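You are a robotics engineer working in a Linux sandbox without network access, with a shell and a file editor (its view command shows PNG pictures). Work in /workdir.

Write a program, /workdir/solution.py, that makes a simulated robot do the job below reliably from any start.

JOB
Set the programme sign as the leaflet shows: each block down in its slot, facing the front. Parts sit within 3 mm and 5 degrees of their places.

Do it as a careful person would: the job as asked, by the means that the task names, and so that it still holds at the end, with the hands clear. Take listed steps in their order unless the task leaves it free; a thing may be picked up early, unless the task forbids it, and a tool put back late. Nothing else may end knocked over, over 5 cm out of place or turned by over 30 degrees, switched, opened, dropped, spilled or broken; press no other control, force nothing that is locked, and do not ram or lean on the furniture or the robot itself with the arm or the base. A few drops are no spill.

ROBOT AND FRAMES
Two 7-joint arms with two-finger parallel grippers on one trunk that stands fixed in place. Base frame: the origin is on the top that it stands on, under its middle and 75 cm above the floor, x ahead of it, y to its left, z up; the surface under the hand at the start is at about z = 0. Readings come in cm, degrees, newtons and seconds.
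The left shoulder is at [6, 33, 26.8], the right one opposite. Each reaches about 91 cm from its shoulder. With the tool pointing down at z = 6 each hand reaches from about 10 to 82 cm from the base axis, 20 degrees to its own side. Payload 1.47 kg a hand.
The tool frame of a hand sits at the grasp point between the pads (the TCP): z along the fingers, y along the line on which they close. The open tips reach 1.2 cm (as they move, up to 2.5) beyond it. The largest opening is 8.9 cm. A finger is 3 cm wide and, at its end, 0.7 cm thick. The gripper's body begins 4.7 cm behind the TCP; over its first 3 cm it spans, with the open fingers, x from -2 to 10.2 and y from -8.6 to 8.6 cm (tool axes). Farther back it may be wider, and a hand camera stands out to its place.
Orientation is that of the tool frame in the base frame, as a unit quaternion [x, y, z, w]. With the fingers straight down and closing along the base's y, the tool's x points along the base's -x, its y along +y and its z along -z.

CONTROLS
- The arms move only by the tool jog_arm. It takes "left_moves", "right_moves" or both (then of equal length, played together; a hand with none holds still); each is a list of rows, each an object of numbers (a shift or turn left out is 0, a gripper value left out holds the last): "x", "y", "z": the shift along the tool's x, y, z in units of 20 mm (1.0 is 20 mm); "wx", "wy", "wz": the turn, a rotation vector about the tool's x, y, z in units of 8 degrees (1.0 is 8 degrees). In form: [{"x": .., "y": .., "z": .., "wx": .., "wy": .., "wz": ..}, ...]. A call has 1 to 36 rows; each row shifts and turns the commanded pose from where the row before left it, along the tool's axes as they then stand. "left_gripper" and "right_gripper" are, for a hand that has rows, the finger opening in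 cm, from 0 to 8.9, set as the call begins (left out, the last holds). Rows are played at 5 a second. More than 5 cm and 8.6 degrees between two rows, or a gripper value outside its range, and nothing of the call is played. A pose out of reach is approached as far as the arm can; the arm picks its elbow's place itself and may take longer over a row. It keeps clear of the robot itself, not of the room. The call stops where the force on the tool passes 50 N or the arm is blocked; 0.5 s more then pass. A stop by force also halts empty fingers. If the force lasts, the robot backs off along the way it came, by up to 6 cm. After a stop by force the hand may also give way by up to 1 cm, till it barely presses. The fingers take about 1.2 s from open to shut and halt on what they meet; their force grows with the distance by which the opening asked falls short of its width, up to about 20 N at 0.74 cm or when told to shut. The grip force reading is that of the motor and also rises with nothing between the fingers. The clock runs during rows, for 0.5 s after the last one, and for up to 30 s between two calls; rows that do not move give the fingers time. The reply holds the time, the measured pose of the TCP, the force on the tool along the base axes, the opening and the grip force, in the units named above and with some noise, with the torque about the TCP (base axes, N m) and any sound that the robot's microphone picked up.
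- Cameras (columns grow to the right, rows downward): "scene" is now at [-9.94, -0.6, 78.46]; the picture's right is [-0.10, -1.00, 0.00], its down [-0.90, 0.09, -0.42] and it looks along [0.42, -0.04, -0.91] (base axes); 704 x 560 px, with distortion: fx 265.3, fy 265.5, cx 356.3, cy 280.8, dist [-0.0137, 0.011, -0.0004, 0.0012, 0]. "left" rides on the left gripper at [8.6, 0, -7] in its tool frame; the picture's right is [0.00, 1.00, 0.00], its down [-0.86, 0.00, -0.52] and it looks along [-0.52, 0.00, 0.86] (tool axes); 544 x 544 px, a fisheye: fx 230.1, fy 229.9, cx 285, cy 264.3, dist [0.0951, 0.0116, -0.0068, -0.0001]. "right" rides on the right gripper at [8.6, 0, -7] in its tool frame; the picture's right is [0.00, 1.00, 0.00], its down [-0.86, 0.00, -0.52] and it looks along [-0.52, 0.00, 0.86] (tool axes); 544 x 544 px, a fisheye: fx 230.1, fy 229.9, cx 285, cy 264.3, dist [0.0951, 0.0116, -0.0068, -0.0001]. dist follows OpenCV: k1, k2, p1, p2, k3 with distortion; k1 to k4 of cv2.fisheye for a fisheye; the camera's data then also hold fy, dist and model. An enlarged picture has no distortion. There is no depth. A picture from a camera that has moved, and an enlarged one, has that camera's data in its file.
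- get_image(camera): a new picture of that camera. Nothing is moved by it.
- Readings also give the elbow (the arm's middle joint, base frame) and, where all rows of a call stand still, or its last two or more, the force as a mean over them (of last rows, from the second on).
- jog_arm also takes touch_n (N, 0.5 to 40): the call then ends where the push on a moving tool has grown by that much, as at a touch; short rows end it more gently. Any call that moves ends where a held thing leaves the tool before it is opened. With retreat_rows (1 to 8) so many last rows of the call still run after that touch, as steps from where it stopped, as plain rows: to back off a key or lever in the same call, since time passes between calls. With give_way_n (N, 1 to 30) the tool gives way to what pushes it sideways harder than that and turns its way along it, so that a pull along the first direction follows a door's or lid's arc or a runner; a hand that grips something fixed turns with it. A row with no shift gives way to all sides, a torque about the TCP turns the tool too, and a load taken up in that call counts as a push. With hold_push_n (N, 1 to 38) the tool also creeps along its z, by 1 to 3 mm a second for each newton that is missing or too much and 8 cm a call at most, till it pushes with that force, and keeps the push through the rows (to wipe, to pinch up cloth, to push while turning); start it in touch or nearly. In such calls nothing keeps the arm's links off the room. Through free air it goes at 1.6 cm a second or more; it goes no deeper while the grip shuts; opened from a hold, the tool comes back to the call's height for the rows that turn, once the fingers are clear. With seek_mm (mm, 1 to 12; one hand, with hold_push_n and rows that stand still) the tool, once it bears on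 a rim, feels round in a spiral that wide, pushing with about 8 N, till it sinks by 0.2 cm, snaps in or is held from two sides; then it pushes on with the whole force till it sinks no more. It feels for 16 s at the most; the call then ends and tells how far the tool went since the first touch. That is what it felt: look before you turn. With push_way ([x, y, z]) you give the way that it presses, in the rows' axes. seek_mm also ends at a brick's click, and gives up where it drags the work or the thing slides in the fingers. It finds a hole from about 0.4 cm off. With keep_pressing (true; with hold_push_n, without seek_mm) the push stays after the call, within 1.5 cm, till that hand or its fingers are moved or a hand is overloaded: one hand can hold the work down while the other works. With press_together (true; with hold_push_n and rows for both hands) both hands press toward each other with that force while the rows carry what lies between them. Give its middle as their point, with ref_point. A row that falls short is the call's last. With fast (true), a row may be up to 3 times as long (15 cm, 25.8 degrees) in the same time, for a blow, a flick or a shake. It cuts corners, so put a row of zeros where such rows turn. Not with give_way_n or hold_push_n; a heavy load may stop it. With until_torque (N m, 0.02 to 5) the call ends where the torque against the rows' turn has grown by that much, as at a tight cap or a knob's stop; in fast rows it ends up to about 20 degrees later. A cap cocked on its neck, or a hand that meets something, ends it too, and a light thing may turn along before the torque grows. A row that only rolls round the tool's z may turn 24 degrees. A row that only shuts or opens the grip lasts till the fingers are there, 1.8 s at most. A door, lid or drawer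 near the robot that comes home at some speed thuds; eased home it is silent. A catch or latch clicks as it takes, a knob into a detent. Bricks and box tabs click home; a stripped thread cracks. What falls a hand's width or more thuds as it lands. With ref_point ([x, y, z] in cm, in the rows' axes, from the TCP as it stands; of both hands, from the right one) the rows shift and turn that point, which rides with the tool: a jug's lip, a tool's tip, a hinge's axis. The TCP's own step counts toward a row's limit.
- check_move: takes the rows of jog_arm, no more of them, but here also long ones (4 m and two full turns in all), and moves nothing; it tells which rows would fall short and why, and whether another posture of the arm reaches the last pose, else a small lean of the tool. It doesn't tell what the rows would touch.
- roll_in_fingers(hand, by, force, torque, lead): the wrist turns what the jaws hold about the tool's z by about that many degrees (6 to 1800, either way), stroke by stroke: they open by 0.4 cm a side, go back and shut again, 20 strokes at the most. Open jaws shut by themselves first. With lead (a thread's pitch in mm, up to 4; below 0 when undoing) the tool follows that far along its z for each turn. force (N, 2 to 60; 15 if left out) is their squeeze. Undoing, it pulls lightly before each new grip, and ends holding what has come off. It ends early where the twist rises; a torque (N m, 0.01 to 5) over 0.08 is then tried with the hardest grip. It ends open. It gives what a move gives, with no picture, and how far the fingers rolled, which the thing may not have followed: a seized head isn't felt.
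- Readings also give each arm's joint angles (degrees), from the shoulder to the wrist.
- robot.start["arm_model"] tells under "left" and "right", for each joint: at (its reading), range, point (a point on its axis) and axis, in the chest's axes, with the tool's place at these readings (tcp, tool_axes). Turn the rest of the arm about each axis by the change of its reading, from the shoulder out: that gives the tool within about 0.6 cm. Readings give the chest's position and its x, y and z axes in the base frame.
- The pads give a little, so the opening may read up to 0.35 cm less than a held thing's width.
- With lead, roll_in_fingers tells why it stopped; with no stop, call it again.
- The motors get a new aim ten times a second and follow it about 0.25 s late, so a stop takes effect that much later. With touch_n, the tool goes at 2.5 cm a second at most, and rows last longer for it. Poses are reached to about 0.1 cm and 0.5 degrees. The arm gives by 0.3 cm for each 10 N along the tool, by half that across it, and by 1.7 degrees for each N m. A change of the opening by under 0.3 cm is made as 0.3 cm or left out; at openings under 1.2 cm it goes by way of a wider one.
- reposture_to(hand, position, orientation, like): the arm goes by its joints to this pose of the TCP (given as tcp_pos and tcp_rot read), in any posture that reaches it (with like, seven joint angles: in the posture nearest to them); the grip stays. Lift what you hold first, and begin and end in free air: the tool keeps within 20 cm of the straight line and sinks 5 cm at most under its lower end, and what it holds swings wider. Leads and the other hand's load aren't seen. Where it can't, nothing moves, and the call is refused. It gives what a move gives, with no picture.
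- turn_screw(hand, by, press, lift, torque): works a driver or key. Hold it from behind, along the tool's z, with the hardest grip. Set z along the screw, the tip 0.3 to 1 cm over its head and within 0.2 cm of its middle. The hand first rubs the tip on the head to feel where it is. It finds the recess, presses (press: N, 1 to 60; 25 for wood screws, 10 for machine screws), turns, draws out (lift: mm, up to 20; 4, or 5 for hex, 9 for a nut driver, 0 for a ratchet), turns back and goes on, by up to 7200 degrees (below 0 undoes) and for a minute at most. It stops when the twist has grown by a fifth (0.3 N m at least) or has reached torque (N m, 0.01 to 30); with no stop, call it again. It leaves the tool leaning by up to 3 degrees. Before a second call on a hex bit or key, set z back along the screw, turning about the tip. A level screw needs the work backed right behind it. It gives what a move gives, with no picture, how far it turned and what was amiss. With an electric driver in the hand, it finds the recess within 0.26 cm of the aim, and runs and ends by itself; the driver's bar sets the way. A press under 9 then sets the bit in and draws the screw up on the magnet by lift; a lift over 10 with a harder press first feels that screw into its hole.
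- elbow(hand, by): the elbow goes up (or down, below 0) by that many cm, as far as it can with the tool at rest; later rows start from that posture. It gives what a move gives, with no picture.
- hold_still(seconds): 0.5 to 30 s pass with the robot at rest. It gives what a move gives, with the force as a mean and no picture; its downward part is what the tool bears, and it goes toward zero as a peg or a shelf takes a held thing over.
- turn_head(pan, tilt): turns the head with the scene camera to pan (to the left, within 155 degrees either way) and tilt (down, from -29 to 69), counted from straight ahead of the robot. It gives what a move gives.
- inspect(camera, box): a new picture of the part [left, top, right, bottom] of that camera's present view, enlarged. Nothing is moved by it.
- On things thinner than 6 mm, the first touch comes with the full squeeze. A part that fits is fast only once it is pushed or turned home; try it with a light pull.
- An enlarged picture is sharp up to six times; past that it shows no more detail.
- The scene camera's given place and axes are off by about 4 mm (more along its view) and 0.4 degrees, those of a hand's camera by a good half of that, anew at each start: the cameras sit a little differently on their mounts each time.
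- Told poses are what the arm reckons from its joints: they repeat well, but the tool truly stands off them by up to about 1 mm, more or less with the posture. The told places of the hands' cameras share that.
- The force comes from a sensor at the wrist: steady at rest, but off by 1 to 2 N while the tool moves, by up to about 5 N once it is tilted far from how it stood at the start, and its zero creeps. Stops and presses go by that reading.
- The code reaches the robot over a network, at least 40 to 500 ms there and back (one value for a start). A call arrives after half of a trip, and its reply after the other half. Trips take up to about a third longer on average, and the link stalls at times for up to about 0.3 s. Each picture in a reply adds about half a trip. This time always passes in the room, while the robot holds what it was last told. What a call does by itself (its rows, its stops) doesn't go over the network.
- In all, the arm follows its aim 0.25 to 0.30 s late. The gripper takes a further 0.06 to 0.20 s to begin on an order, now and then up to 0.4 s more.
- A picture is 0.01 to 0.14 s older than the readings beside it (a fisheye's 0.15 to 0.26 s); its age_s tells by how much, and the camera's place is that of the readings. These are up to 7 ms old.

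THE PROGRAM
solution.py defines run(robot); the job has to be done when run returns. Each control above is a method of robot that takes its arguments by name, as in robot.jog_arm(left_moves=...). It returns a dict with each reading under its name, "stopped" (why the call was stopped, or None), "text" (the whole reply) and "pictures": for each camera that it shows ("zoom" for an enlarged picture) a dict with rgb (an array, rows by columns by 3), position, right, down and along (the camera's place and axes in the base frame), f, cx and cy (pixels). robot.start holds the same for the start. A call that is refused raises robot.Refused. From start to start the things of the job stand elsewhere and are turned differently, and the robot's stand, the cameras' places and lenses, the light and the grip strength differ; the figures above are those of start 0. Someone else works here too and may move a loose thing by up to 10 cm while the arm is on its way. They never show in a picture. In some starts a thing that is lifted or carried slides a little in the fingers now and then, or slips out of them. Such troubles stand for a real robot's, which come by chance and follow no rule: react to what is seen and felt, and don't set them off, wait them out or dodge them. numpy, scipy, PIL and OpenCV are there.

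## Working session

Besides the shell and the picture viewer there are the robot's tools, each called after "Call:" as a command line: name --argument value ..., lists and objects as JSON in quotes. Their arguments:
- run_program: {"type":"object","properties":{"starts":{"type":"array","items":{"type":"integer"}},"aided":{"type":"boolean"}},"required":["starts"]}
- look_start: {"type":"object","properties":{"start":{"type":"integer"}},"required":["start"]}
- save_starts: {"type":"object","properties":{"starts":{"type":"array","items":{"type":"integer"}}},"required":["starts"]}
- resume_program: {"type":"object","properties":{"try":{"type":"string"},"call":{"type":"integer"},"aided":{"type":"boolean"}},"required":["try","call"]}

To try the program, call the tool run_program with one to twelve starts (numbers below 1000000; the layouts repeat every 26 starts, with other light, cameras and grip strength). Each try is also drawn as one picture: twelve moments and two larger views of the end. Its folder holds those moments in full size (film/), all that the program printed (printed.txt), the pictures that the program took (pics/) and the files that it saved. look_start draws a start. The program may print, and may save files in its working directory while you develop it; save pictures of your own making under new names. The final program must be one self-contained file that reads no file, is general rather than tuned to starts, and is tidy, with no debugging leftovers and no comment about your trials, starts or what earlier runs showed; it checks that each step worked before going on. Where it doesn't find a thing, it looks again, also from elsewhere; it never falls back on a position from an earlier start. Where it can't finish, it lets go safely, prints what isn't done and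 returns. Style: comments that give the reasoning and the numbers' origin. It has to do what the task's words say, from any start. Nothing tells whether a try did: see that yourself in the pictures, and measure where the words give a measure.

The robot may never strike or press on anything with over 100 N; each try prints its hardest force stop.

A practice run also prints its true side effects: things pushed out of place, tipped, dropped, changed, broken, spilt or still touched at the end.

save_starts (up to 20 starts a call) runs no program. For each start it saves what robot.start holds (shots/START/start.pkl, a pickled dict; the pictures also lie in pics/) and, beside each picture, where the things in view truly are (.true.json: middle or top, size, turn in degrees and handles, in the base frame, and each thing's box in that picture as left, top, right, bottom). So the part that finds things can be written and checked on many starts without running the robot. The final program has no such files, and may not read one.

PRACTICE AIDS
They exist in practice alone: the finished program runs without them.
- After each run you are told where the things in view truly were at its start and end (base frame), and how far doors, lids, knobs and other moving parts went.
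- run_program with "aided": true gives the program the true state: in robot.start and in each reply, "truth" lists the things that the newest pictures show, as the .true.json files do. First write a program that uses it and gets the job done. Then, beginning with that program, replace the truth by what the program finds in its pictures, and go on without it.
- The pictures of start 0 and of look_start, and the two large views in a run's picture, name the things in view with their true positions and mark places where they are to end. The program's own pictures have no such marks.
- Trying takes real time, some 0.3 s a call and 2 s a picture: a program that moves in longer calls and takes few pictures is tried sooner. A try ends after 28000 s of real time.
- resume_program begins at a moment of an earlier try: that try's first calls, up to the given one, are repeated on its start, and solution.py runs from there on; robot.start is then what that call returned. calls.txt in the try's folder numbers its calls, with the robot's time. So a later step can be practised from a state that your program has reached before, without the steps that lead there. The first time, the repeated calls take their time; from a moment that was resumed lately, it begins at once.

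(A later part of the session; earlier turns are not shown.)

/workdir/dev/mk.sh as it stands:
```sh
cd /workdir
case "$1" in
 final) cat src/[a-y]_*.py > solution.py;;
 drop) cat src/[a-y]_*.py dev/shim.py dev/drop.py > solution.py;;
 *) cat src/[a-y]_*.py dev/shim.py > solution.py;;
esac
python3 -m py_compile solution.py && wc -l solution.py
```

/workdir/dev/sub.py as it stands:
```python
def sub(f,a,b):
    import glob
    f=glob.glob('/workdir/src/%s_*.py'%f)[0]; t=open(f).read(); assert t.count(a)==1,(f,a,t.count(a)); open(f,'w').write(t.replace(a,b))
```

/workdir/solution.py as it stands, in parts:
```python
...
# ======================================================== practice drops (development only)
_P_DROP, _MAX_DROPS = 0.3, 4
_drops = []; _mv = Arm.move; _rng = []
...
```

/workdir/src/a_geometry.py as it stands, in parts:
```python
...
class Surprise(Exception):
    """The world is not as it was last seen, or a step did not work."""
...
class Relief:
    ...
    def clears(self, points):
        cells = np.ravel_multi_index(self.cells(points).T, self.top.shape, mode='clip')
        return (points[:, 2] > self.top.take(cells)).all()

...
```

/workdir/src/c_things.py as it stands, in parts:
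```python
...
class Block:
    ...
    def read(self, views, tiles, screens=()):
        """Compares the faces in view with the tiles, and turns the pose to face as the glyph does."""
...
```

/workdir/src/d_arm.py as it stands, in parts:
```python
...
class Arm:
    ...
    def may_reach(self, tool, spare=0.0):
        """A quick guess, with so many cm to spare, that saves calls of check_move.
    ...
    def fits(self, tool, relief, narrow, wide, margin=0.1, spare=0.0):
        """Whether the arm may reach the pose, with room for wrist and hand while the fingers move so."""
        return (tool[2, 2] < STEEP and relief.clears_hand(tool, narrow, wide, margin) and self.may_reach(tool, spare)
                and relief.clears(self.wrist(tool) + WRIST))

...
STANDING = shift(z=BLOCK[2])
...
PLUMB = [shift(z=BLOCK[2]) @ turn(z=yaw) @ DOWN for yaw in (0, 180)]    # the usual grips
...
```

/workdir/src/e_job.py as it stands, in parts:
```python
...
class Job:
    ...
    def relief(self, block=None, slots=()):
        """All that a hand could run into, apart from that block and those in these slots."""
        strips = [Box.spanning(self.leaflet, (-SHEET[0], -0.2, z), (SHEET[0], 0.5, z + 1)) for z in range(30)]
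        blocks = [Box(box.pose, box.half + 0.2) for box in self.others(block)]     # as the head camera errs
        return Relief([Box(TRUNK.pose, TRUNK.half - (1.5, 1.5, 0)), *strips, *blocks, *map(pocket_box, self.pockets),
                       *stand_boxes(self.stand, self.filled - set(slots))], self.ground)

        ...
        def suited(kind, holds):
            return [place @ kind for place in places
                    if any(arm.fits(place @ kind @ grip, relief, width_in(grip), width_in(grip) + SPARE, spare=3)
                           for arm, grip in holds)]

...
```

```bash
cd /workdir; cat src/a_geometry.py src/b_vision.py
```

```text
"""Sets the programme sign as the leaflet shows it.

The head camera finds the stand, the leaflet and the blocks. A block is told by comparing its
face with the leaflet's tiles, so neither the text nor the font is built in. Each block is then
measured again by a hand camera, taken by its faces, and felt into its slot. A block that can't
go straight there (it lies, has slid in the fingers, or no one grip reaches both places) is first
stood up on the bare table. Whatever comes as a surprise leads to a new look at the whole table.

Lengths are in cm, angles in degrees, forces in N. A pose is a 4 x 4 matrix in the base frame.
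Block, stand and leaflet all have x along the reading direction, y to the back and z up.
"""
import contextlib
import copy
import functools
import itertools
from collections import Counter, namedtuple

import cv2
import numpy as np
from numpy.linalg import inv, norm
from scipy.ndimage import binary_fill_holes, gaussian_filter1d
from scipy.optimize import least_squares
from scipy.spatial.transform import Rotation

# The things' own sizes, measured in enlarged pictures.
BLOCK = np.array([1.3, 0.6, 2.3])       # half sizes of a block
ROUNDING = 0.08                         # radius of its edges
STAND = np.array([16.0, 5.5])           # half length and half depth of the stand
RISER = 0.95                            # y where its upper step begins
STEPS = ((-2.77, 2.8), (3.21, 6.8))     # y of the slots and height, for lower and upper step
RIM = 0.17                              # the steps' edges are rounded, and show that much below the top
COLUMNS, PITCH = 10, 3.05               # slots in a step, and their spacing
SLOT = np.array([1.36, 0.66])           # half sizes of a slot's mouth
DEPTH = 1.2                             # of a slot, and of a pocket in the trays
POCKET = np.array([1.95, 1.25])         # half outer sizes of a pocket
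BOARD = 0.9                             # thickness of a tray
SHEET = np.array([21.0, 29.7])          # half width and height of the leaflet (A3)
BARS, BAR = (5.8, 16.15), 19.8          # heights of its two brown bars, and their half length
TILE_RISE, TILE_PITCH = 3.45, 3.875     # a tile's middle above its bar, and the tiles' spacing

UP = np.array([0.0, 0.0, 1.0])
DOWN = np.diag([1.0, -1.0, -1.0, 1.0])  # a tool that points down, its camera towards +x
CORNERS = np.array(list(itertools.product((-1, 1), repeat=3)), float)


class Surprise(Exception):
    """The world is not as it was last seen, or a step did not work."""


# ---------------------------------------------------------------- geometry

def frame(position=(0, 0, 0), axes=np.eye(3)):
    pose = np.eye(4)
    pose[:3, :3], pose[:3, 3] = axes, position
    return pose


def shift(x=0.0, y=0.0, z=0.0):
    return frame((x, y, z))


def turn(x=0.0, y=0.0, z=0.0):
    """The turn by a rotation vector."""
    return frame(axes=Rotation.from_rotvec((x, y, z), degrees=True).as_matrix())


def nudge(six):
    return shift(*six[:3]) @ turn(*six[3:])


def turn_of(pose):
    return Rotation.from_matrix(pose[:3, :3]).as_rotvec(degrees=True)


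def heading(vector):
    return np.degrees(np.arctan2(vector[1], vector[0]))


def level(pose, height=0.0):
    """The pose set upright at that height."""
    return shift(*pose[:2, 3], height) @ turn(z=heading(pose[:3, 0]))


def raised(pose, by):
    return shift(z=by) @ pose


def at_height(pose, height):
    return raised(pose, height - pose[2, 3])


def apply(pose, points):
    return np.asarray(points) @ pose[:3, :3].T + pose[:3, 3]


def unit(vectors):
    return vectors / norm(vectors, axis=-1, keepdims=True)


def distance(a, b):
    return norm(a[:3, 3] - b[:3, 3])


def angle(a, b):
    return norm(turn_of(inv(a) @ b))


def lattice(xs, ys, zs):
    return np.stack(np.meshgrid(xs, ys, zs, indexing='ij'), -1).squeeze()


class Box(namedtuple('Box', 'pose half')):
    @classmethod
    def spanning(cls, pose, low, high):
        low, high = np.array(low, float), np.array(high, float)
        return cls(pose @ shift(*(low + high) / 2), abs(high - low) / 2)

    def corners(self):
        return apply(self.pose, CORNERS * self.half)

    def skin(self, spacing):
        """Points on its faces."""
        points = lattice(*[np.linspace(-h, h, int(2 * h / spacing) + 2) for h in self.half])
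        return apply(self.pose, points[(abs(points) >= self.half - 1e-6).any(-1)])

    def gap(self, points):
        """How far outside the points lie (below 0: inside)."""
        beyond = abs(apply(inv(self.pose), points)) - self.half
        return norm(np.maximum(beyond, 0), axis=-1) + np.minimum(beyond.max(-1), 0)

    def hides(self, points, eye):
        """Whether the line of sight passes through the box; its own faces stay in view."""
        back, half = inv(self.pose), self.half - 0.02
        start = apply(back, eye)
        way = apply(back, points) - start + 1e-9
        a, b = (-half - start) / way, (half - start) / way
        enter, leave = np.minimum(a, b).max(-1), np.maximum(a, b).min(-1)
        return (0 < enter) & (enter < np.minimum(leave, 1))


def slot_pose(slot):
    """Where a seated block is, in the stand's frame. A slot is (step, column)."""
    y, top = STEPS[slot[0]]
    return shift((slot[1] - (COLUMNS - 1) / 2) * PITCH, y, top - DEPTH + BLOCK[2])


def stand_boxes(pose, filled=(), grown=0.0):
    """The two steps, and the blocks in the filled slots."""
    return ([Box.spanning(pose, (-STAND[0], front, 0), (*STAND, top))
             for front, (_, top) in zip((-STAND[1], RISER), STEPS)]
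            + [Box(pose @ slot_pose(slot), BLOCK + grown) for slot in filled])


def pocket_box(pose):
    """The pocket round the foot of a block."""
    return Box.spanning(pose, (*-POCKET, -BLOCK[2]), (*POCKET, DEPTH - BLOCK[2]))


def hand_parts(narrow, wide):
    """Low and high corners, in the tool's frame, of the hand's half on the side of +y.

    First a finger from its tip to its lever, as it sweeps between the two openings; then palm, body,
    camera and wrist. All are measured in pictures of the hand.
    """
    finger = [((-1.5, narrow / 2, near), (1.5, wide / 2 + thick, far)) for near, far, thick in
              ((1.3, 2.5, 0.7), (-1.5, 1.3, 1.35), (-3, -1.5, 2.6), (-4, -3, 3.8), (-7.7, -4, 4.8))]
    return np.array(finger + [((-2, 0, -7.7), (3.2, 5.2, -4.7)), ((-5.8, 0, -14), (3.5, 5.2, -7.7)),
                              ((3.5, 0, -13), (11, 1.8, -6.3)), ((-5.5, 0, -30), (5.5, 5.5, -14))])


def hand_screens(tool, opening):
    """The parts of a hand that its own camera sees."""
    return [Box.spanning(tool, low * (1, side, 1), high * (1, side, 1))
            for low, high in hand_parts(opening, opening)[:6] for side in (-1, 1)]


@functools.lru_cache(None)
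def hand_skin(narrow, wide, margin):
    """Points that far outside the fingers, and farther outside the parts whose shape is known less well."""
    boxes = [Box.spanning(np.eye(4), *part) for part in hand_parts(narrow, wide)]
    half = np.concatenate([Box(box.pose, box.half + margin + extra).skin(0.4 + 1.4 * extra)
                           for box, extra in zip(boxes, (0, 0, 0, 0.2, 0.2, 0.3, 0.3, 0.5, 0.5))])
    return np.r_[half, half * (1, -1, 1)]


class Relief:
    """How high things stand over the table. What is clear of it has a free way down, too."""
    GROUND = lattice(np.arange(-20, 80, 0.5), np.arange(-70, 70, 0.5), 0)
    CELL = 0.1

    def __init__(self, boxes=(), ground=np.zeros(GROUND.shape[:2])):
        self.top = cv2.resize(np.float32(ground), None, fx=0.5 / self.CELL, fy=0.5 / self.CELL,
                              interpolation=cv2.INTER_NEAREST)
        for corners in sorted((box.corners() for box in boxes), key=lambda corners: corners[:, 2].max()):
            cv2.fillConvexPoly(self.top, cv2.convexHull(self.cells(corners)[:, ::-1]), corners[:, 2].max())

    def cells(self, points):
        return np.int32((points[:, :2] - self.GROUND[0, 0, :2] + 0.25) / self.CELL)

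    def clears(self, points):
        cells = np.ravel_multi_index(self.cells(points).T, self.top.shape, mode='clip')
        return (points[:, 2] > self.top.take(cells)).all()

    def clears_hand(self, tool, narrow, wide, margin=0.1):
        skin = hand_skin(round(narrow, 1), round(wide, 1), margin)
        return all(self.clears(apply(tool, skin[::step])) for step in (23, 1))  # a sample first, for speed

# ---------------------------------------------------------------- pictures

def colour_cast(rgb):
    """The commonest colour among bright pixels; table, leaflet and arms are all neutral."""
    pixels = rgb[::3, ::3].reshape(-1, 3).astype(float)
    pixels = pixels[(pixels.min(1) > 30) & (pixels.max(1) < 250)]
    tint = np.log(pixels) - np.log(pixels).mean(1, keepdims=True)
    cast = np.zeros(3)
    for width in (0.2, 0.15, 0.1, 0.07, 0.05, 0.05):
        weight = pixels.min(1) ** 2 * np.exp(-((tint - cast) ** 2).sum(1) / (2 * width ** 2))
        cast = weight @ tint / weight.sum()
    return np.exp(cast)


BLUENESS = np.array([-0.5, -0.5, 1.0])


def is_blue(rgb):
    """Blocks measure 0.3 and more, the table 0, wood -0.3 and less."""
    return rgb @ BLUENESS > 0.14 * (rgb.mean(-1) + 10)


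def is_wood(rgb):
    return rgb @ BLUENESS < -0.14 * (rgb.mean(-1) + 10)


def is_block(rgb):
    """Seen aslant a block mirrors the tray and loses its blue, but it stays darker than all round it."""
    red = rgb[..., 0]
    return is_blue(rgb) | (~is_wood(rgb) & (red < 0.42 * np.median(red)))


def is_brown(rgb):
    """The stand's wood and the leaflet's bars are redder than the yellowish trays and floor."""
    light = rgb.mean(-1) + 10
    return (rgb @ (1, -1.8, 0.8) > 0.03 * light) & (rgb @ (1, 0, -1) > 0.1 * light)


class View:
    """A picture that is read at points in space."""

    def __init__(self, picture, cast, correction=np.eye(4), screens=()):
        self.lens = picture
        self.rgb = cv2.GaussianBlur(picture['rgb'].astype(np.float32), (0, 0), 0.6) / cast.astype(np.float32)
        axes = np.column_stack([picture[name] for name in ('right', 'down', 'along')])
        self.pose = frame(picture['position'], Rotation.from_matrix(axes).as_matrix()) @ correction
        self.eye = self.pose[:3, 3]
        self.screens = list(screens)    # the hand's own parts

    def pixels(self, points):
        """Columns and rows of the points, and whether they are in the picture."""
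        x, y, z = np.moveaxis(apply(inv(self.pose), points), -1, 0)
        model, k = self.lens.get('model'), self.lens.get('dist')
        radius = np.hypot(x, y) + 1e-9
        angle = np.arctan2(radius, z)
        if model == 'fisheye':
            scale = angle * np.polyval([*k[::-1], 1], angle ** 2) / radius
            u, v = x * scale, y * scale
        else:
            u, v = x / np.maximum(z, 0.1), y / np.maximum(z, 0.1)
        if model == 'radial':
            r2 = u * u + v * v
            gain = np.polyval([k[4], k[1], k[0], 1], r2)
            u, v = (u * gain + 2 * k[2] * u * v + k[3] * (r2 + 2 * u * u),
                    v * gain + 2 * k[3] * u * v + k[2] * (r2 + 2 * v * v))
        column = self.lens['f'] * u + self.lens['cx']
        row = self.lens.get('fy', self.lens['f']) * v + self.lens['cy']
        rows, columns = self.rgb.shape[:2]
        # A fisheye's picture fades to black 61 degrees off its axis.
        inside = (angle < np.radians(60)) & (column > 0) & (row > 0) & (column < columns - 1) & (row < rows - 1)
        return column, row, inside

    def colours(self, points):
        """The colours at a 2-D or 3-D array of points."""
        column, row = (a.reshape(len(a), -1).astype(np.float32) for a in self.pixels(points)[:2])
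        return cv2.remap(self.rgb, column, row, cv2.INTER_LINEAR).reshape(points.shape)

    def sees(self, points, screens=()):
        seen = self.pixels(points)[2]
        for box in [*self.screens, *screens]:
            seen[seen] = ~box.hides(points[seen], self.eye)
        return seen

    def cast_on(self, points, height):
        """Where the lines of sight through the points meet a level plane."""
        way = points - self.eye
        return self.eye + way * (height - self.eye[2]) / way[..., 2:]


def level_grid(centre, radius, step):
    ticks = step * np.arange(-int(radius / step), int(radius / step) + 1)
    return lattice(centre[0] + ticks, centre[1] + ticks, centre[2])


def blobs(mask, grid, least):
    """The mask's patches of at least that area, largest first, as points of the grid."""
    count, labels, stats, _ = cv2.connectedComponentsWithStats(mask.astype(np.uint8))
    area = stats[:, cv2.CC_STAT_AREA] * norm(grid[1, 0] - grid[0, 0]) ** 2
    return [grid[labels == i] for i in np.argsort(-area) if i > 0 and area[i] >= least]


def match_outlines(view, colour, shapes, centre, radius, step, screens=()):
    """Slides the outline of each shape (a list of boxes round the origin) over the picture.

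    Returns for each shape its best place at the centre's height, the area gained there
    (inside the outline: area of that colour less area of other colours), and the outline's area.
    """
    def outline(box):
        flat = view.cast_on(box.corners() + centre, centre[2]) - centre
        return cv2.convexHull((flat[:, 1::-1] / step).astype(np.float32))

    hulls = [[outline(box) for box in shape] for shape in shapes]
    half = int(max(abs(hull).max() for parts in hulls for hull in parts)) + 1
    grid = level_grid(centre, radius + half * step, step)
    mask = binary_fill_holes(colour(view.colours(grid)))    # glyphs are holes in the blue
    evidence = (np.where(mask, 1, -1) * view.sees(grid, screens)).astype(np.float32)
    results = []
    for parts in hulls:
        stencil = np.zeros((2 * half + 1,) * 2, np.float32)
        for hull in parts:
            cv2.fillConvexPoly(stencil, np.int32(16 * (hull + half)), 1, shift=4)
        gain = cv2.GaussianBlur(cv2.matchTemplate(evidence, stencil, cv2.TM_CCORR), (3, 3), 0)
        i, j = np.unravel_index(gain.argmax(), gain.shape)
        results.append((grid[i + half, j + half], gain[i, j] * step ** 2, stencil.sum() * step ** 2))
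    return results


# A short piece of an edge in a thing's frame. `contrast` weighs the colours whose rise towards
# `out` marks it (zeros: any change does); it shows `bulge` farther out, as the edge is rounded.
Edge = namedtuple('Edge', 'middle half out contrast bulge')
ANY = np.zeros(3)


def stand_edges(eye):
    edges = []
    for (y, top), sides in zip(STEPS, (((-STAND[1], -1),), ((RISER, -1), (STAND[1], 1)))):
        top -= RIM
        for x in PITCH * (np.arange(COLUMNS) - (COLUMNS - 1) / 2):
            for s in (-1, 1):   # a slot is darker than its rim
                edges.append(Edge((x, y + s * SLOT[1], top), (0.9, 0, 0), (0, s, 0), (1, 0, 0), 0))
                edges.append(Edge((x + s * SLOT[0], y, top), (0, 0.4, 0), (s, 0, 0), (1, 0, 0), 0))
            edges += [Edge((x, side, top), (1, 0, 0), (0, s, 0), ANY, 0) for side, s in sides]
        edges += [Edge((s * STAND[0], y + d, top), (0, 0.6, 0), (s, 0, 0), ANY, 0)
                  for s in (-1, 1) for d in (-1.3, 0, 1.3)]
    return edges


def block_edges(eye):
    edges, core, axes = [], BLOCK - ROUNDING, np.eye(3)
    for along, s, t in itertools.product(range(3), (-1, 1), (-1, 1)):
        one, other = s * axes[along - 1], t * axes[along - 2]
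        facing = [face @ eye > abs(face) @ BLOCK for face in (one, other)]
        pieces = int(round(BLOCK[along] / 0.35))
        half = axes[along] * (BLOCK[along] - 0.15) / pieces
        for k in range(1 - pieces, pieces, 2):
            middle = (one + other) * core + k * half
            if all(facing):
                edges.append(Edge(middle + 0.7 * ROUNDING * (one + other), half, one - other, ANY, 0))
            elif any(facing):
                edges.append(Edge(middle, half, one + other, -BLUENESS, ROUNDING))
    return edges


def measure_edges(view, model, pose, screens, reach):
    """Looks across each edge in view for where it really is.

    Returns, in the thing's frame, the edges' places, the directions looked along, and how far
    along them each edge was found (nan: not at all).
    """
    eye = apply(inv(pose), view.eye)
    middle, half, out, contrast, bulge = (np.array(a, float) for a in zip(*model(eye)))
    across = unit(np.cross(middle - eye, half))
    across *= np.sign((across * out).sum(1))[:, None]
    middle = middle + bulge[:, None] * across
    seen = view.sees(apply(pose, middle + half), screens) & view.sees(apply(pose, middle - half), screens)
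    middle, half, across, contrast = middle[seen], half[seen], across[seen], contrast[seen]
    if not seen.any():
        return middle, across, np.zeros(0)
    offsets, step = np.linspace(-reach, reach, 41, retstep=True)
    points = (middle[:, None, None] + np.linspace(-1, 1, 10)[:, None, None] * half[:, None, None]
              + offsets[:, None] * across[:, None, None])
    profile = view.colours(apply(pose, points)).mean(1) + 8
    slope = gaussian_filter1d(profile, 0.03 / step, axis=1, order=1, mode='nearest')
    slope /= step * profile.mean((1, 2))[:, None, None]
    strength = np.where(contrast.any(1)[:, None], (slope * contrast[:, None]).sum(2), norm(slope, axis=2))
    peak = np.clip(strength.argmax(1), 1, len(offsets) - 2)
    before, at, after = (strength[np.arange(len(peak)), peak + d] for d in (-1, 0, 1))
    found = offsets[peak] + step * 0.5 * (before - after) / (before - 2 * at + after - 1e-9)
    # A true edge changes the colour by about a tenth or more within a millimetre.
    return middle, across, np.where((at >= before) & (at >= after) & (at > 1.0), found, np.nan)


def fit_edges(views, model, pose, slack, screens, reaches=(0.4, 0.3, 0.2, 0.2), axes=np.eye(4)):
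    """Moves the pose till the model's edges lie on those in the pictures.

    `slack` is how far it may be off along and about `axes`. Returns the pose and the share of
    the edges in view that were found within a millimetre of their place.
    """
    own = np.kron(np.eye(2), axes[:3, :3].T @ pose[:3, :3])
    moved, stiffness = np.zeros(6), own.T / np.square(slack) @ own
    for reach in reaches:
        measured = [measure_edges(view, model, pose, screens(pose), reach) for view in views]
        middle, across, found = (np.concatenate(a) for a in zip(*measured))
        if len(found) < 4:
            return pose, 0.0
        lever = np.c_[across, np.radians(np.cross(middle, across))][np.isfinite(found)]
        miss, change = found[np.isfinite(found)], np.zeros(6)
        for spread in reach * np.array([1, 0.6, 0.4, 0.25, 0.2, 0.2]):
            weight = 1 / (spread ** 2 + (lever @ change - miss) ** 2)   # Cauchy: strays count little
            change = np.linalg.solve(lever.T * weight @ lever + stiffness,
                                     lever.T * weight @ miss - stiffness @ moved)
        pose, moved = pose @ nudge(change), moved + change
    return pose, np.sum(abs(lever @ change - miss) < 0.1) / len(found)
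```

```bash
cd /workdir; cat src/c_things.py
```

```text
# ---------------------------------------------------------------- the things

def search_stand(view, filled=(), screens=()):
    """Two rough poses, half a turn apart, where the outline covers most of the stand's colours."""
    def colour(rgb):
        return is_brown(rgb) | is_blue(rgb) if filled else is_brown(rgb)

    def best(yaws, centre, radius, step):
        shapes = [stand_boxes(turn(z=yaw) @ shift(z=-centre[2]), filled) for yaw in yaws]
        results = match_outlines(view, colour, shapes, centre, radius, step, screens)
        return max(((gain, yaw, place) for yaw, (place, gain, _) in zip(yaws, results)), key=lambda r: r[0])

    grid = level_grid((30, 0, 4), 45, 0.5)
    patches = blobs(colour(view.colours(grid)) & view.sees(grid, screens), grid, 30)[:3]
    if not patches:
        raise Surprise('the stand is not in view')
    _, yaw, centre = max((best(range(0, 360, 6), patch.mean(0), 10, 0.5) for patch in patches), key=lambda r: r[0])
    ways = [best(yaw + flip + np.arange(-8, 9), centre, 4, 0.2) for flip in (0, 180)]
    return [shift(*place[:2]) @ turn(z=yaw) for _, yaw, place in ways]


def fit_stand(view, guesses, filled=(), screens=()):
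    """The best fit from those guesses, and the share of edges found."""
    def own_screens(pose):
        return [*screens, *stand_boxes(raised(pose, -RIM), filled, 0.3)]

    return max((fit_edges([view], stand_edges, guess, (1, 1, 0.3, 0.5, 0.5, 3), own_screens,
                          (0.8, 0.5, 0.35, 0.25, 0.2)) for guess in guesses), key=lambda fit: fit[1])


def solve_mount(views, stands):
    """How a hand camera sits on its mount, from the stand as it was seen from several sides.

    With the right correction all views show one and the same stand, level on the table.
    """
    marks = np.array([slot_pose((step, column))[:3, 3] for step in (0, 1) for column in (1, 8)])
    seen = [apply(inv(view.pose) @ stand, marks) for view, stand in zip(views, stands)]

    def placed(x):
        return level(stands[0]) @ shift(x[6], x[7]) @ turn(z=x[8])

    def misses(x):
        apart = [apply(view.pose @ nudge(x[:6]), own) - apply(placed(x), marks) for view, own in zip(views, seen)]
        return np.r_[np.ravel(apart), 0.2 * x[:6]]  # 0.07 cm of noise against 0.35 cm or degrees of play

    result = least_squares(misses, np.zeros(9))
    return nudge(result.x[:6]), placed(result.x), abs(result.fun[:-6]).max()


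def find_leaflet(view):
    """The leaflet's pose (origin amid its lower edge), from the two brown bars with blue above them."""
    grid = level_grid((50, 0, 10), 45, 0.25)
    bars = []
    for patch in blobs(is_brown(view.colours(grid)) & view.sees(grid), grid, 25):
        middle = patch.mean(0)
        way = np.linalg.svd(patch - middle, full_matrices=False)[2][0]
        way *= -np.sign(np.cross(middle - view.eye, way)[2])    # from left to right
        along, beyond = (patch - middle) @ way, np.cross(UP, way)
        above = middle + np.linspace(-15, 15, 60)[:, None, None] * way + np.arange(2, 6)[:, None] * beyond
        if np.ptp(along) > 30 and np.ptp(patch @ beyond) < 5 and is_blue(view.colours(above)).mean() > 0.25:
            bars.append([middle + along.min() * way, middle + along.max() * way])
    if len(bars) != len(BARS):
        raise Surprise('the leaflet is not in view')
    ends = np.concatenate(sorted(bars, key=lambda bar: norm(np.mean(bar, 0) - view.eye)))
    model = [(side * BAR, 0, height) for height in BARS for side in (-1, 1)]

    def placed(x):
        return shift(x[0], x[1]) @ turn(z=x[2]) @ turn(x=-x[3])

    guess = [*ends[:2, :2].mean(0), heading(ends[1] - ends[0]), 30]
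    return placed(least_squares(lambda x: (view.cast_on(apply(placed(x), model), 10) - ends).ravel(), guess).x)


def sheet_grid(pose, half_width, half_height, step):
    """Points on the pose's x-z plane, in rows from the top down."""
    xs, zs = (step * np.arange(-int(half / step), int(half / step) + 1) for half in (half_width, half_height))
    return apply(pose, lattice(xs, 0, zs[::-1]).swapaxes(0, 1))


def trace_glyph(view, grid):
    """The white mark on a blue ground, scaled to one height; None if there is none."""
    rgb = view.colours(grid)
    red = cv2.GaussianBlur(rgb[..., 0], (0, 0), 1)      # red parts white from blue best
    ground = np.percentile(red, 25)
    _, labels = cv2.connectedComponents((red > (ground + np.percentile(red, 99)) / 2).astype(np.uint8))
    rim = np.r_[labels[0], labels[-1], labels[:, 0], labels[:, -1], 0]
    mark = ~np.isin(labels, rim)                        # what reaches the rim is not the glyph
    if mark.mean() < 0.01 or red[mark].mean() < 1.5 * ground + 5:
        return None
    rows, columns = np.nonzero(mark)
    ink = np.clip((red - ground) / (red[mark].mean() - ground), 0, 1) * cv2.dilate(np.uint8(mark), np.ones((7, 7)))
    middle = np.array([columns.min() + columns.max(), rows.min() + rows.max()]) / 2
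    scale = 32 / (np.ptp(rows) + 1)
    image = cv2.warpAffine(np.float32(ink), np.c_[scale * np.eye(2), 23.5 - scale * middle], (48, 48))
    return cv2.GaussianBlur(image, (0, 0), 1.0)


MATCH = 0.95    # a glyph correlates with its tile by 0.97 or more, look-alikes (5 and S) by 0.91


def likeness(glyph, tile):
    return cv2.matchTemplate(np.pad(glyph, 2), tile, cv2.TM_CCOEFF_NORMED).max()


def read_leaflet(view, pose):
    """The glyph wanted in each slot that is not to stay empty."""
    tiles = {}
    for step, column in itertools.product(range(len(STEPS)), range(COLUMNS)):
        middle = shift((column - (COLUMNS - 1) / 2) * TILE_PITCH, 0, BARS[step] + TILE_RISE)
        grid = sheet_grid(pose @ middle, 1.8, 2.5, 0.06)
        if is_blue(view.colours(grid)).mean() > 0.3:
            tiles[step, column] = trace_glyph(view, grid)
            if tiles[step, column] is None or not view.sees(grid).all():
                raise Surprise('a tile of the leaflet cannot be read')
    return tiles


RESTING = (0.5, 0.5, 0.02, 0.3, 0.3, 8)     # slack of a block whose height and lean are known


class Block:
    """A block outside the stand. Its front and top are known only once a glyph has been read."""

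    def __init__(self, pose, pocketed, quality):
        self.pose, self.pocketed, self.quality = pose, pocketed, quality
        self.slots = set()      # those whose tile it matches
        self.marked = False     # a glyph was seen on it, wanted or not
        self.examined = False   # a hand camera has been round it
        self.stuck = False      # no way was found to take it

    def screens(self, pose):
        return [pocket_box(pose)] if self.pocketed else []

    def upright(self):
        return (self.pose[2, 2] if self.slots else abs(self.pose[2, 2])) > 0.98

    def read(self, views, tiles, screens=()):
        """Compares the faces in view with the tiles, and turns the pose to face as the glyph does."""
        best = MATCH
        flips = [self.pose @ flip for flip in (np.eye(4), turn(z=180), turn(x=180), turn(y=180))]
        for view, pose in itertools.product(views, flips[:2] if self.pocketed else flips):
            grid = sheet_grid(pose @ shift(0, -BLOCK[1], 0.55), 1.25, 1.65, 0.04)   # glyphs sit high
            if unit(view.eye - pose[:3, 3]) @ pose[:3, 1] > -0.2 or view.sees(grid, screens).mean() < 0.9:
                continue
            glyph = trace_glyph(view, grid)
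            if glyph is not None:
                self.marked = True
                scores = {slot: likeness(glyph, tile) for slot, tile in tiles.items()}
                if max(scores.values()) > best:
                    best = max(scores.values())
                    self.pose, self.slots = pose, {slot for slot in scores if scores[slot] > best - 0.025}


def blue_patches(view, centre, radius, screens):
    """Patches of blue on a level plane, each at least half as large as a block's top."""
    grid = level_grid(centre, radius, 0.15)
    mask = binary_fill_holes(is_blue(view.colours(grid)))
    mask[mask] = view.sees(view.cast_on(grid[mask], 0), screens)
    return blobs(cv2.morphologyEx(np.uint8(mask), cv2.MORPH_OPEN, np.ones((3, 3))), grid, 1.5)


def blue_near(view, point, screens):
    """The middle of the blue patch next to the point, if there is one."""
    middles = [patch.mean(0) for patch in blue_patches(view, point, 6, screens)]
    return min(middles, key=lambda middle: norm(middle - point), default=None)


def best_block(views, guesses, slack, screens):
    """Fits the edges from each guess (a pose, and whether it is in a pocket) and keeps the best."""
    blocks = []
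    for pose, pocketed in guesses:
        block = Block(pose, pocketed, 0.0)
        block.pose, block.quality = fit_edges(views, block_edges, pose, slack,
                                              lambda pose: [*screens, *block.screens(pose)])
        blocks.append(block)
    return max(blocks, key=lambda block: block.quality)


def block_from_one_view(view, point, screens):
    """The block that shows at that point, taken to rest flat on one of its faces."""
    foot = view.cast_on(point, 3.5) * (1, 1, 0)
    before = view.colours(level_grid(foot + 1.5 * unit((view.eye - foot) * (1, 1, 0)) + UP, 1.5, 0.25))
    on_tray = is_wood(before).sum() > 0.7 * (~is_block(before)).sum()
    ground = BOARD if on_tray else 0.0
    whole, above_rim = Box(np.eye(4), BLOCK), Box.spanning(np.eye(4), (*-BLOCK[:2], DEPTH - BLOCK[2]), BLOCK)
    rests = [(rest, whole, height) for rest, height in zip((turn(y=90), turn(x=90), np.eye(4)), BLOCK)]
    if on_tray:
        rests.append((np.eye(4), above_rim, BLOCK[2]))
    guesses = []
    for rest, part, height in rests:
        turns = [turn(z=yaw) @ rest for yaw in range(0, 180, 10)]
        results = match_outlines(view, is_block, [[Box(t @ part.pose, part.half)] for t in turns],
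                                 view.cast_on(point, ground + height), 1.5, 0.08, screens)
        guesses += [(gain, shift(*place) @ t, part is above_rim) for t, (place, gain, _) in zip(turns, results)]
    guesses.sort(key=lambda guess: -guess[0])
    return best_block([view], [guess[1:] for guess in guesses[:5]], RESTING, screens)


def crossing(eyes, points):
    """The point nearest to all the lines of sight."""
    squashes = [np.eye(3) - np.outer(way, way) for way in unit(np.subtract(points, eyes))]
    return np.linalg.lstsq(sum(squashes), sum(s @ eye for s, eye in zip(squashes, eyes)), rcond=None)[0]


def block_from_views(views, middles, screens, seats):
    """A block in whatever pose, from two or more views and where it shows in each. `seats` are likely poses."""
    eyes = [view.eye for view in views]
    centre = crossing(eyes, middles)
    # Flat on each face, and leaning: the top's direction in steps of 20 degrees, rolled about it.
    turns = [turn(z=yaw) @ rest for rest in (np.eye(4), turn(x=90), turn(y=90)) for yaw in range(0, 180, 10)]
    turns += [turn(z=yaw) @ turn(x=lean) @ turn(z=roll) for lean in (15, 35, 55, 75)
              for yaw in np.arange(0, 360, 20 / np.sin(np.radians(lean + 10))) for roll in range(0, 180, 30)]
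    shapes = [[Box(t, BLOCK)] for t in turns]
    results = list(zip(*[match_outlines(view, is_block, shapes, centre, 1.2, 0.12, screens) for view in views]))
    order = np.argsort([-sum(gain for _, gain, _ in result) for result in results])
    guesses = [(shift(*crossing(eyes, [place for place, _, _ in results[i]])) @ turns[i], False) for i in order[:6]]
    guesses += [(seat, True) for seat in seats if norm(seat[:3, 3] - centre) < 2.5]
    return best_block(views, guesses, (0.5, 0.5, 0.5, 10, 10, 10), screens)


def block_in_hand(view, tool, held):
    """Where a block that was `held` so in the tool's frame is now.

    The camera looks between the pads, along the block's faces. So it sees three corners of their
    outline as lines across the gap, which is enough for a shift and a turn between the pads.
    """
    eye = apply(inv(tool), view.eye) * (1, 0, 1)
    bearings = np.radians(np.arange(0, 90, 0.1))
    rays = np.column_stack([-np.sin(bearings), 0 * bearings, np.cos(bearings)])
    points = apply(tool, eye + 10 * rays + lattice(0, np.linspace(-0.36, 0.36, 18), 0)[:, None])
    lanes = view.colours(points).reshape(3, 6, -1, 3).mean(1) + 8
    slope = norm(gaussian_filter1d(lanes, 2, axis=1, order=1), axis=2) / lanes.mean(2)
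    # The hand's mirror image in the top has edges too, but none that crosses all three lanes.
    line = gaussian_filter1d(np.minimum(slope.min(0) / 0.02, 1) * view.pixels(points[9])[2], 4)
    blue = np.cumsum(is_blue(lanes[1])) / 200
    outline = CORNERS[CORNERS[:, 1] > 0] * (BLOCK - ROUNDING / 2)
    slides = lattice(np.arange(-1, 1.01, 0.04), 0, np.arange(-0.8, 2.01, 0.04)).reshape(-1, 3)
    fits = []
    for by in range(-20, 21):
        turned = shift(z=1.2) @ turn(y=by) @ shift(z=-1.2) @ held   # about the middle of the pads
        way = apply(turned, outline) + slides[:, None] - eye
        at = np.searchsorted(bearings[:-1], np.arctan2(-way[..., 0], way[..., 2]))
        first, last, nearest = at.min(1), at.max(1), at[:, norm(way[0], axis=1).argmin()]
        moved = np.hypot(norm(slides * (1.5, 1, 1), axis=1), by / 10)
        same = moved < 0.3      # within the noise of this measure
        score = line[first] + line[last] + line[nearest] + blue[last] - blue[first] - 0.15 * moved + 0.3 * same
        best = score.argmax()
        fits.append((score[best], held if same[best] else shift(*slides[best]) @ turned))
    return max(fits, key=lambda fit: fit[0])[1]
```

```bash
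cd /workdir; export OMP_NUM_THREADS=1; cd dev; python3 - <<'E'
from sub import sub
sub('d','''        for tilt, aside, shallow in itertools.product(range(-60, 61, 15), (0, -0.45, 0.45, -0.9, 0.9, -1.5, 1.5, -2.2, 2.2),
                                                      (0, 0.3, 0.6, 1.0, 1.6)):
''','''        for tilt, aside, shallow in itertools.product(
                range(-60, 61, 15), (0, -0.45, 0.45, -0.9, 0.9, -1.5, 1.5, -2.2, 2.2), (0, 0.3, 0.6, 1.0, 1.6)):
''')
sub('e','''        standing = suited(STANDING, [(arm, grip) for arm in self.arms for grip in PLUMB if arm.may_reach(seat @ grip, 1)])
''','''        standing = suited(STANDING, [(arm, grip) for arm in self.arms for grip in PLUMB
                                     if arm.may_reach(seat @ grip, 1)])
''')
sub('e','''                for goal in itertools.islice((goal for goal in goals if arm.fits(goal @ grip, relief, width, width + 1)), 4):
''','''                roomy = (goal for goal in goals if arm.fits(goal @ grip, relief, width, width + 1))
                for goal in itertools.islice(roomy, 4):
''')
sub('e','''        steps = [step for step in steps if not relief.clears(foot + step) and abs(centre + step)[1] < max(abs(centre[1]), 35)
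                 and all(''','''        steps = [step for step in steps
                 if not relief.clears(foot + step) and abs(centre + step)[1] < max(abs(centre[1]), 35)
                 and all(''')
E
cat > turn.py <<'E'

_ov = Job.overview; _nt = []
def _ov2(s):
    k = 1 + int(s.robot.start['pictures']['scene']['rgb'].sum()) % 2
    if len(_nt) < k:
        _nt.append(0); raise Surprise('practice: not seen')
    return _ov(s)
Job.overview = _ov2
E
cd ..; sh dev/mk.sh drop; cat dev/turn.py >> solution.py; sed -i 's/_P_DROP, _MAX_DROPS = 0.3, 4/_P_DROP, _MAX_DROPS = 0.15, 2/' solution.py; cp solution.py runs/023.py; awk 'length>120{print FILENAME":"FNR": "length}' src/*.py
python3 - <<'E'
import ast,re
src=''.join(open(f'/workdir/src/{n}').read() for n in ['a_geometry.py','b_vision.py','c_things.py','d_arm.py','e_job.py'])
t=ast.parse(src); names=set()
for n in ast.walk(t):
    if isinstance(n,(ast.FunctionDef,ast.ClassDef)): names.add(n.name)
    if isinstance(n,ast.Name): names.add(n.id)
    if isinstance(n,ast.arg): names.add(n.arg)
    if isinstance(n,ast.alias): names.add((n.asname or n.name))
    if isinstance(n,ast.Attribute) and isinstance(n.ctx,ast.Store): names.add(n.attr)
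print([n for n in names if len(re.findall(r'\b'+n+r'\b',src))<2])
for f in ast.walk(t):
    if isinstance(f,ast.FunctionDef):
        st={n.id for n in ast.walk(f) if isinstance(n,ast.Name) and isinstance(n.ctx,ast.Store)}|{a.arg for a in f.args.args}
        ld={n.id for n in ast.walk(f) if isinstance(n,ast.Name) and isinstance(n.ctx,ast.Load)}
        u=st-ld-{'_','self'}
        if u: print(f.name,u)
E
```

```text
1639 solution.py
['classmethod', 'tuple', 'Exception', 'map', 'bool']
blobs {'count'}
stand_edges {'eye'}
```

Call:
run_program --starts '[30,33,37,40,43,49]' --aided true

```text
start 30: the program ran to its end; ended at 1278 s after 721 calls; force stops 0; side effects: none; picture: runs/023_start30/film.png
truly, at the start (base frame, cm): stepped sign stand middle [24.6, -4.7, 3.4], turned -76.0 degrees; letter t block middle [21.8, 20.7, 3.2], turned -90.0 degrees; letter a block middle [22.0, -36.2, 3.2], turned -90.0 degrees; letter l block middle [29.3, 35.2, 3.2], turned -90.0 degrees; letter k block middle [21.8, 32.3, 3.2], turned -90.0 degrees; letter s block middle [36.8, 26.4, 3.2], turned -90.0 degrees; number nine block middle [27.6, -45.5, 3.2], turned -91.0 degrees; colon block middle [22.0, -42.0, 3.2], turned -90.0 degrees; number three block middle [29.5, -27.5, 3.2], turned -90.0 degrees; number zero block middle [37.0, -36.2, 3.2], turned -90.0 degrees; letter t block middle [36.8, 20.6, 3.2], turned -90.0 degrees; letter e block middle [29.3, 29.4, 3.2], turned -90.0 degrees; letter a block middle [22.0, -30.4, 3.2], turned -90.0 degrees; number one block middle [37.0, -30.4, 3.2], turned -90.0 degrees; number one block middle [37.0, -42.0, 3.2], turned -90.0 degrees; colon block middle [29.3, 17.8, 3.2], turned -90.0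 degrees
truly, at the end (base frame, cm): stepped sign stand middle [24.6, -4.7, 3.4], turned -76.0 degrees; letter t block middle [18.5, 7.9, 3.9], turned -76.0 degrees; letter a block middle [25.0, 6.5, 7.9], turned -76.0 degrees; letter l block middle [25.8, 3.5, 7.9], turned -76.0 degrees; letter k block middle [26.6, 0.5, 7.9], turned -76.0 degrees; letter s block middle [27.3, -2.5, 7.9], turned -76.0 degrees; number nine block middle [28.9, -8.3, 7.9], turned -75.0 degrees; colon block middle [23.8, -12.8, 3.9], turned -75.0 degrees; number three block middle [30.4, -14.3, 7.9], turned -75.0 degrees; number zero block middle [25.3, -18.7, 3.9], turned -75.0 degrees; letter t block middle [24.2, 9.4, 7.9], turned -76.0 degrees; letter e block middle [19.2, 4.9, 3.9], turned -75.0 degrees; letter a block middle [19.9, 2.0, 3.9], turned -75.0 degrees; number one block middle [22.3, -6.9, 3.9], turned -76.0 degrees; number one block middle [23.0, -9.9, 3.9], turned -75.0 degrees; colon block middle [29.6, -11.3, 7.9], turned -76.0 degrees
Looking again: practice: not seen
Looking again: practice drop
Looking again: practice drop
Looking again: there is no place to set the block down
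The sign is set.

start 33: the program ran to its end; ended at 1101 s after 719 calls; force stops 0; side effects: none; picture: runs/023_start33/film.png
truly, at the start (base frame, cm): stepped sign stand middle [20.9, 9.4, 3.4], turned -90.0 degrees; letter t block middle [17.8, 34.0, 3.2], turned -89.0 degrees; letter a block middle [16.0, -20.5, 3.2], turned -90.0 degrees; letter l block middle [25.1, 48.6, 3.2], turned -89.0 degrees; letter k block middle [17.6, 45.6, 3.2], turned -89.0 degrees; letter s block middle [32.7, 39.9, 3.2], turned -89.0 degrees; number nine block middle [23.5, -29.2, 3.2], turned -90.0 degrees; colon block middle [16.0, -26.3, 3.2], turned -90.0 degrees; number three block middle [23.4, -11.8, 3.2], turned -90.0 degrees; number zero block middle [31.0, -20.5, 3.2], turned -90.0 degrees; letter t block middle [32.8, 34.1, 3.2], turned -89.0 degrees; letter e block middle [25.2, 42.8, 3.2], turned -89.0 degrees; letter a block middle [16.0, -14.7, 3.2], turned -90.0 degrees; number one block middle [31.0, -14.7, 3.2], turned -90.0 degrees; number one block middle [31.0, -26.3, 3.2], turned -90.0 degrees; colon block middle [25.3, 31.2, 3.2], turned -89.0 degrees
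truly, at the end (base frame, cm): stepped sign stand middle [20.9, 9.4, 3.4], turned -90.0 degrees; letter t block middle [17.9, 23.1, 3.9], turned -89.0 degrees; letter a block middle [24.0, 20.1, 7.9], turned -90.0 degrees; letter l block middle [24.0, 17.0, 7.9], turned -89.0 degrees; letter k block middle [24.0, 14.0, 7.9], turned -90.0 degrees; letter s block middle [24.0, 10.9, 7.9], turned -90.0 degrees; number nine block middle [24.1, 4.8, 7.9], turned -89.0 degrees; colon block middle [18.2, 1.7, 3.9], turned -90.0 degrees; number three block middle [24.2, -1.3, 7.9], turned -89.0 degrees; number zero block middle [18.2, -4.4, 3.9], turned -89.0 degrees; letter t block middle [24.0, 23.1, 7.9], turned -90.0 degrees; letter e block middle [18.0, 20.1, 3.9], turned -89.0 degrees; letter a block middle [18.0, 17.0, 3.9], turned -90.0 degrees; number one block middle [18.1, 7.9, 3.9], turned -89.0 degrees; number one block middle [18.1, 4.8, 3.9], turned -90.0 degrees; colon block middle [24.2, 1.8, 7.9], turned -89.0 degrees
Looking again: practice: not seen
Looking again: practice: not seen
Looking again: the right hand did not get through (None)
Looking again: practice drop
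Looking again: practice drop
Looking again: the block slipped out of the fingers
The sign is set.

start 37: the program ran to its end; ended at 771 s after 487 calls; force stops 0; side effects: none; picture: runs/023_start37/film.png
truly, at the start (base frame, cm): stepped sign stand middle [28.4, 5.7, 3.4], turned -91.0 degrees; letter t block middle [22.0, 30.4, 3.2], turned -90.0 degrees; letter a block middle [20.5, -24.9, 3.2], turned -93.0 degrees; letter l block middle [29.5, 44.9, 3.2], turned -90.0 degrees; letter k block middle [22.0, 42.0, 3.2], turned -90.0 degrees; letter s block middle [37.0, 36.2, 3.2], turned -90.0 degrees; number nine block middle [27.5, -34.0, 3.2], turned -93.0 degrees; colon block middle [20.2, -30.7, 3.2], turned -93.0 degrees; number three block middle [28.4, -16.6, 3.2], turned -93.0 degrees; number zero block middle [35.5, -25.7, 3.2], turned -93.0 degrees; letter t block middle [37.0, 30.4, 3.2], turned -90.0 degrees; letter e block middle [29.5, 39.1, 3.2], turned -90.0 degrees; letter a block middle [20.8, -19.1, 3.2], turned -93.0 degrees; number one block middle [35.8, -19.9, 3.2], turned -93.0 degrees; number one block middle [35.1, -31.5, 3.2], turned -93.0 degrees; colon block middle [29.5, 27.5, 3.2], turned -90.0 degrees
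truly, at the end (base frame, cm): stepped sign stand middle [28.5, 5.7, 3.4], turned -91.0 degrees; letter t block middle [26.0, 19.5, 3.9], turned -92.0 degrees; letter a block middle [31.9, 16.3, 7.9], turned -91.0 degrees; letter l block middle [31.8, 13.2, 7.9], turned -91.0 degrees; letter k block middle [31.7, 10.2, 7.9], turned -91.0 degrees; letter s block middle [31.7, 7.1, 7.9], turned -92.0 degrees; number nine block middle [31.5, 1.0, 7.9], turned -91.0 degrees; colon block middle [25.4, -1.9, 3.9], turned -91.0 degrees; number three block middle [31.4, -5.0, 7.9], turned -92.0 degrees; number zero block middle [25.4, -4.9, 3.9], turned -91.0 degrees; letter t block middle [31.9, 19.3, 7.9], turned -91.0 degrees; letter e block middle [25.9, 16.4, 3.9], turned -91.0 degrees; letter a block middle [25.8, 13.4, 3.9], turned -91.0 degrees; number one block middle [25.6, 4.2, 3.9], turned -91.0 degrees; number one block middle [25.5, 1.2, 3.9], turned -91.0 degrees; colon block middle [31.4, -2.0, 7.9], turned -91.0 degrees
Looking again: practice: not seen
Looking again: the block slipped out of the fingers
The sign is set.

start 40: the program ran to its end; ended at 1577 s after 816 calls; force stops 0; side effects: none; picture: runs/023_start40/film.png
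truly, at the start (base frame, cm): stepped sign stand middle [26.5, -1.0, 3.4], turned -128.0 degrees; letter t block middle [18.9, 25.0, 3.2], turned -90.0 degrees; letter a block middle [21.6, -31.0, 3.2], turned -90.0 degrees; letter l block middle [26.4, 39.5, 3.2], turned -90.0 degrees; letter k block middle [18.9, 36.6, 3.2], turned -90.0 degrees; letter s block middle [33.9, 30.8, 3.2], turned -90.0 degrees; number nine block middle [29.1, -39.7, 3.2], turned -90.0 degrees; colon block middle [21.6, -36.8, 3.2], turned -90.0 degrees; number three block middle [29.1, -22.3, 3.2], turned -90.0 degrees; number zero block middle [36.6, -31.0, 3.2], turned -90.0 degrees; letter t block middle [33.9, 25.0, 3.2], turned -90.0 degrees; letter e block middle [26.4, 33.7, 3.2], turned -90.0 degrees; letter a block middle [21.6, -25.2, 3.2], turned -90.0 degrees; number one block middle [36.6, -25.2, 3.2], turned -90.0 degrees; number one block middle [36.6, -36.8, 3.2], turned -90.0 degrees; colon block middle [26.4, 22.1, 3.2], turned -90.0 degrees
truly, at the end (base frame, cm): stepped sign stand middle [26.5, -1.0, 3.4], turned -128.0 degrees; letter t block middle [37.4, 7.9, 7.9], turned -128.0 degrees; letter a block middle [35.5, 5.5, 7.9], turned -128.0 degrees; letter l block middle [33.7, 3.1, 7.9], turned -128.0 degrees; letter k block middle [31.8, 0.6, 7.9], turned -128.0 degrees; letter s block middle [29.9, -1.8, 7.9], turned -128.0 degrees; number nine block middle [26.2, -6.5, 7.9], turned -128.0 degrees; colon block middle [24.3, -8.9, 7.9], turned -128.0 degrees; number three block middle [22.5, -11.4, 7.9], turned -128.0 degrees; number zero block middle [15.8, -10.1, 3.9], turned -128.0 degrees; letter t block middle [32.7, 11.6, 3.9], turned -127.0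 degrees; letter e block middle [30.8, 9.2, 3.9], turned -128.0 degrees; letter a block middle [29.0, 6.8, 3.9], turned -128.0 degrees; number one block middle [23.3, -0.5, 3.9], turned -128.0 degrees; number one block middle [21.5, -2.8, 3.9], turned -128.0 degrees; colon block middle [19.6, -5.2, 3.9], turned -128.0 degrees
Looking again: practice: not seen
Looking again: the right hand did not get through (None)
Looking again: the left hand did not get through (None)
Looking again: practice drop
Looking again: practice drop
The sign is set.

start 43: the program ran to its end; ended at 928 s after 589 calls; force stops 0; side effects: none; picture: runs/023_start43/film.png
truly, at the start (base frame, cm): stepped sign stand middle [24.9, -3.5, 3.4], turned -145.0 degrees; letter t block middle [18.7, 25.3, 3.2], turned -90.0 degrees; letter a block middle [22.0, -31.2, 3.2], turned -90.0 degrees; letter l block middle [26.1, 39.9, 3.2], turned -90.0 degrees; letter k block middle [18.6, 36.9, 3.2], turned -90.0 degrees; letter s block middle [33.7, 31.2, 3.2], turned -90.0 degrees; number nine block middle [29.5, -39.9, 3.2], turned -90.0 degrees; colon block middle [22.0, -37.0, 3.2], turned -90.0 degrees; number three block middle [29.5, -22.5, 3.2], turned -90.0 degrees; number zero block middle [37.0, -31.2, 3.2], turned -90.0 degrees; letter t block middle [33.7, 25.4, 3.2], turned -90.0 degrees; letter e block middle [26.2, 34.1, 3.2], turned -90.0 degrees; letter a block middle [22.0, -25.4, 3.2], turned -90.0 degrees; number one block middle [37.0, -25.4, 3.2], turned -90.0 degrees; number one block middle [37.0, -37.0, 3.2], turned -90.0 degrees; colon block middle [26.3, 22.5, 3.2], turned -90.0 degrees
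truly, at the end (base frame, cm): stepped sign stand middle [24.9, -3.5, 3.4], turned -145.0 degrees; letter t block middle [37.9, 1.8, 7.9], turned -145.0 degrees; letter a block middle [35.5, 0.0, 7.9], turned -145.0 degrees; letter l block middle [33.0, -1.7, 7.9], turned -145.0 degrees; letter k block middle [30.5, -3.5, 7.9], turned -145.0 degrees; letter s block middle [28.0, -5.3, 7.9], turned -145.0 degrees; number nine block middle [23.0, -8.8, 7.9], turned -145.0 degrees; colon block middle [20.5, -10.5, 7.9], turned -144.0 degrees; number three block middle [18.0, -12.3, 7.9], turned -144.0 degrees; number zero block middle [12.0, -9.2, 3.9], turned -145.0 degrees; letter t block middle [34.5, 6.7, 3.9], turned -145.0 degrees; letter e block middle [32.0, 4.9, 3.9], turned -145.0 degrees; letter a block middle [29.5, 3.2, 3.9], turned -145.0 degrees; number one block middle [22.1, -2.1, 3.9], turned -145.0 degrees; number one block middle [19.6, -3.9, 3.9], turned -145.0 degrees; colon block middle [17.1, -5.6, 3.9], turned -145.0 degrees
Looking again: practice: not seen
Looking again: practice: not seen
Looking again: practice drop
Looking again: practice drop
The sign is set.

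start 49: the program ran to its end; ended at 781 s after 477 calls; force stops 0; side effects: none; picture: runs/023_start49/film.png
truly, at the start (base frame, cm): stepped sign stand middle [23.1, -4.2, 3.4], turned -5.0 degrees; letter t block middle [20.8, 20.0, 3.2], turned -91.0 degrees; letter a block middle [20.7, -35.4, 3.2], turned -84.0 degrees; letter l block middle [28.5, 34.3, 3.2], turned -91.0 degrees; letter k block middle [21.0, 31.6, 3.2], turned -91.0 degrees; letter s block middle [35.9, 25.5, 3.2], turned -91.0 degrees; number nine block middle [29.1, -43.2, 3.2], turned -84.0 degrees; colon block middle [21.3, -41.2, 3.2], turned -84.0 degrees; number three block middle [27.2, -25.9, 3.2], turned -84.0 degrees; number zero block middle [35.6, -33.7, 3.2], turned -84.0 degrees; letter t block middle [35.8, 19.7, 3.2], turned -91.0 degrees; letter e block middle [28.4, 28.5, 3.2], turned -91.0 degrees; letter a block middle [20.0, -29.6, 3.2], turned -84.0 degrees; number one block middle [34.9, -28.0, 3.2], turned -84.0 degrees; number one block middle [36.2, -39.5, 3.2], turned -84.0 degrees; colon block middle [28.2, 16.9, 3.2], turned -91.0 degrees
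truly, at the end (base frame, cm): stepped sign stand middle [23.1, -4.3, 3.4], turned -5.0 degrees; letter t block middle [9.2, -5.9, 3.9], turned -6.0 degrees; letter a block middle [12.7, -0.1, 7.9], turned -5.0 degrees; letter l block middle [15.8, -0.4, 7.9], turned -6.0 degrees; letter k block middle [18.9, -0.7, 7.9], turned -5.0 degrees; letter s block middle [21.9, -1.0, 7.9], turned -5.0 degrees; number nine block middle [28.0, -1.5, 7.9], turned -5.0 degrees; colon block middle [31.0, -1.9, 7.9], turned -6.0 degrees; number three block middle [34.0, -2.1, 7.9], turned -5.0 degrees; number zero block middle [33.5, -8.1, 3.9], turned -6.0 degrees; letter t block middle [9.7, 0.2, 7.9], turned -5.0 degrees; letter e block middle [12.2, -6.1, 3.9], turned -5.0 degrees; letter a block middle [15.2, -6.4, 3.9], turned -5.0 degrees; number one block middle [24.3, -7.3, 3.9], turned -6.0 degrees; number one block middle [27.4, -7.5, 3.9], turned -6.0 degrees; colon block middle [30.4, -7.8, 3.9], turned -5.0 degrees
Looking again: practice: not seen
Looking again: practice: not seen
The sign is set.
```

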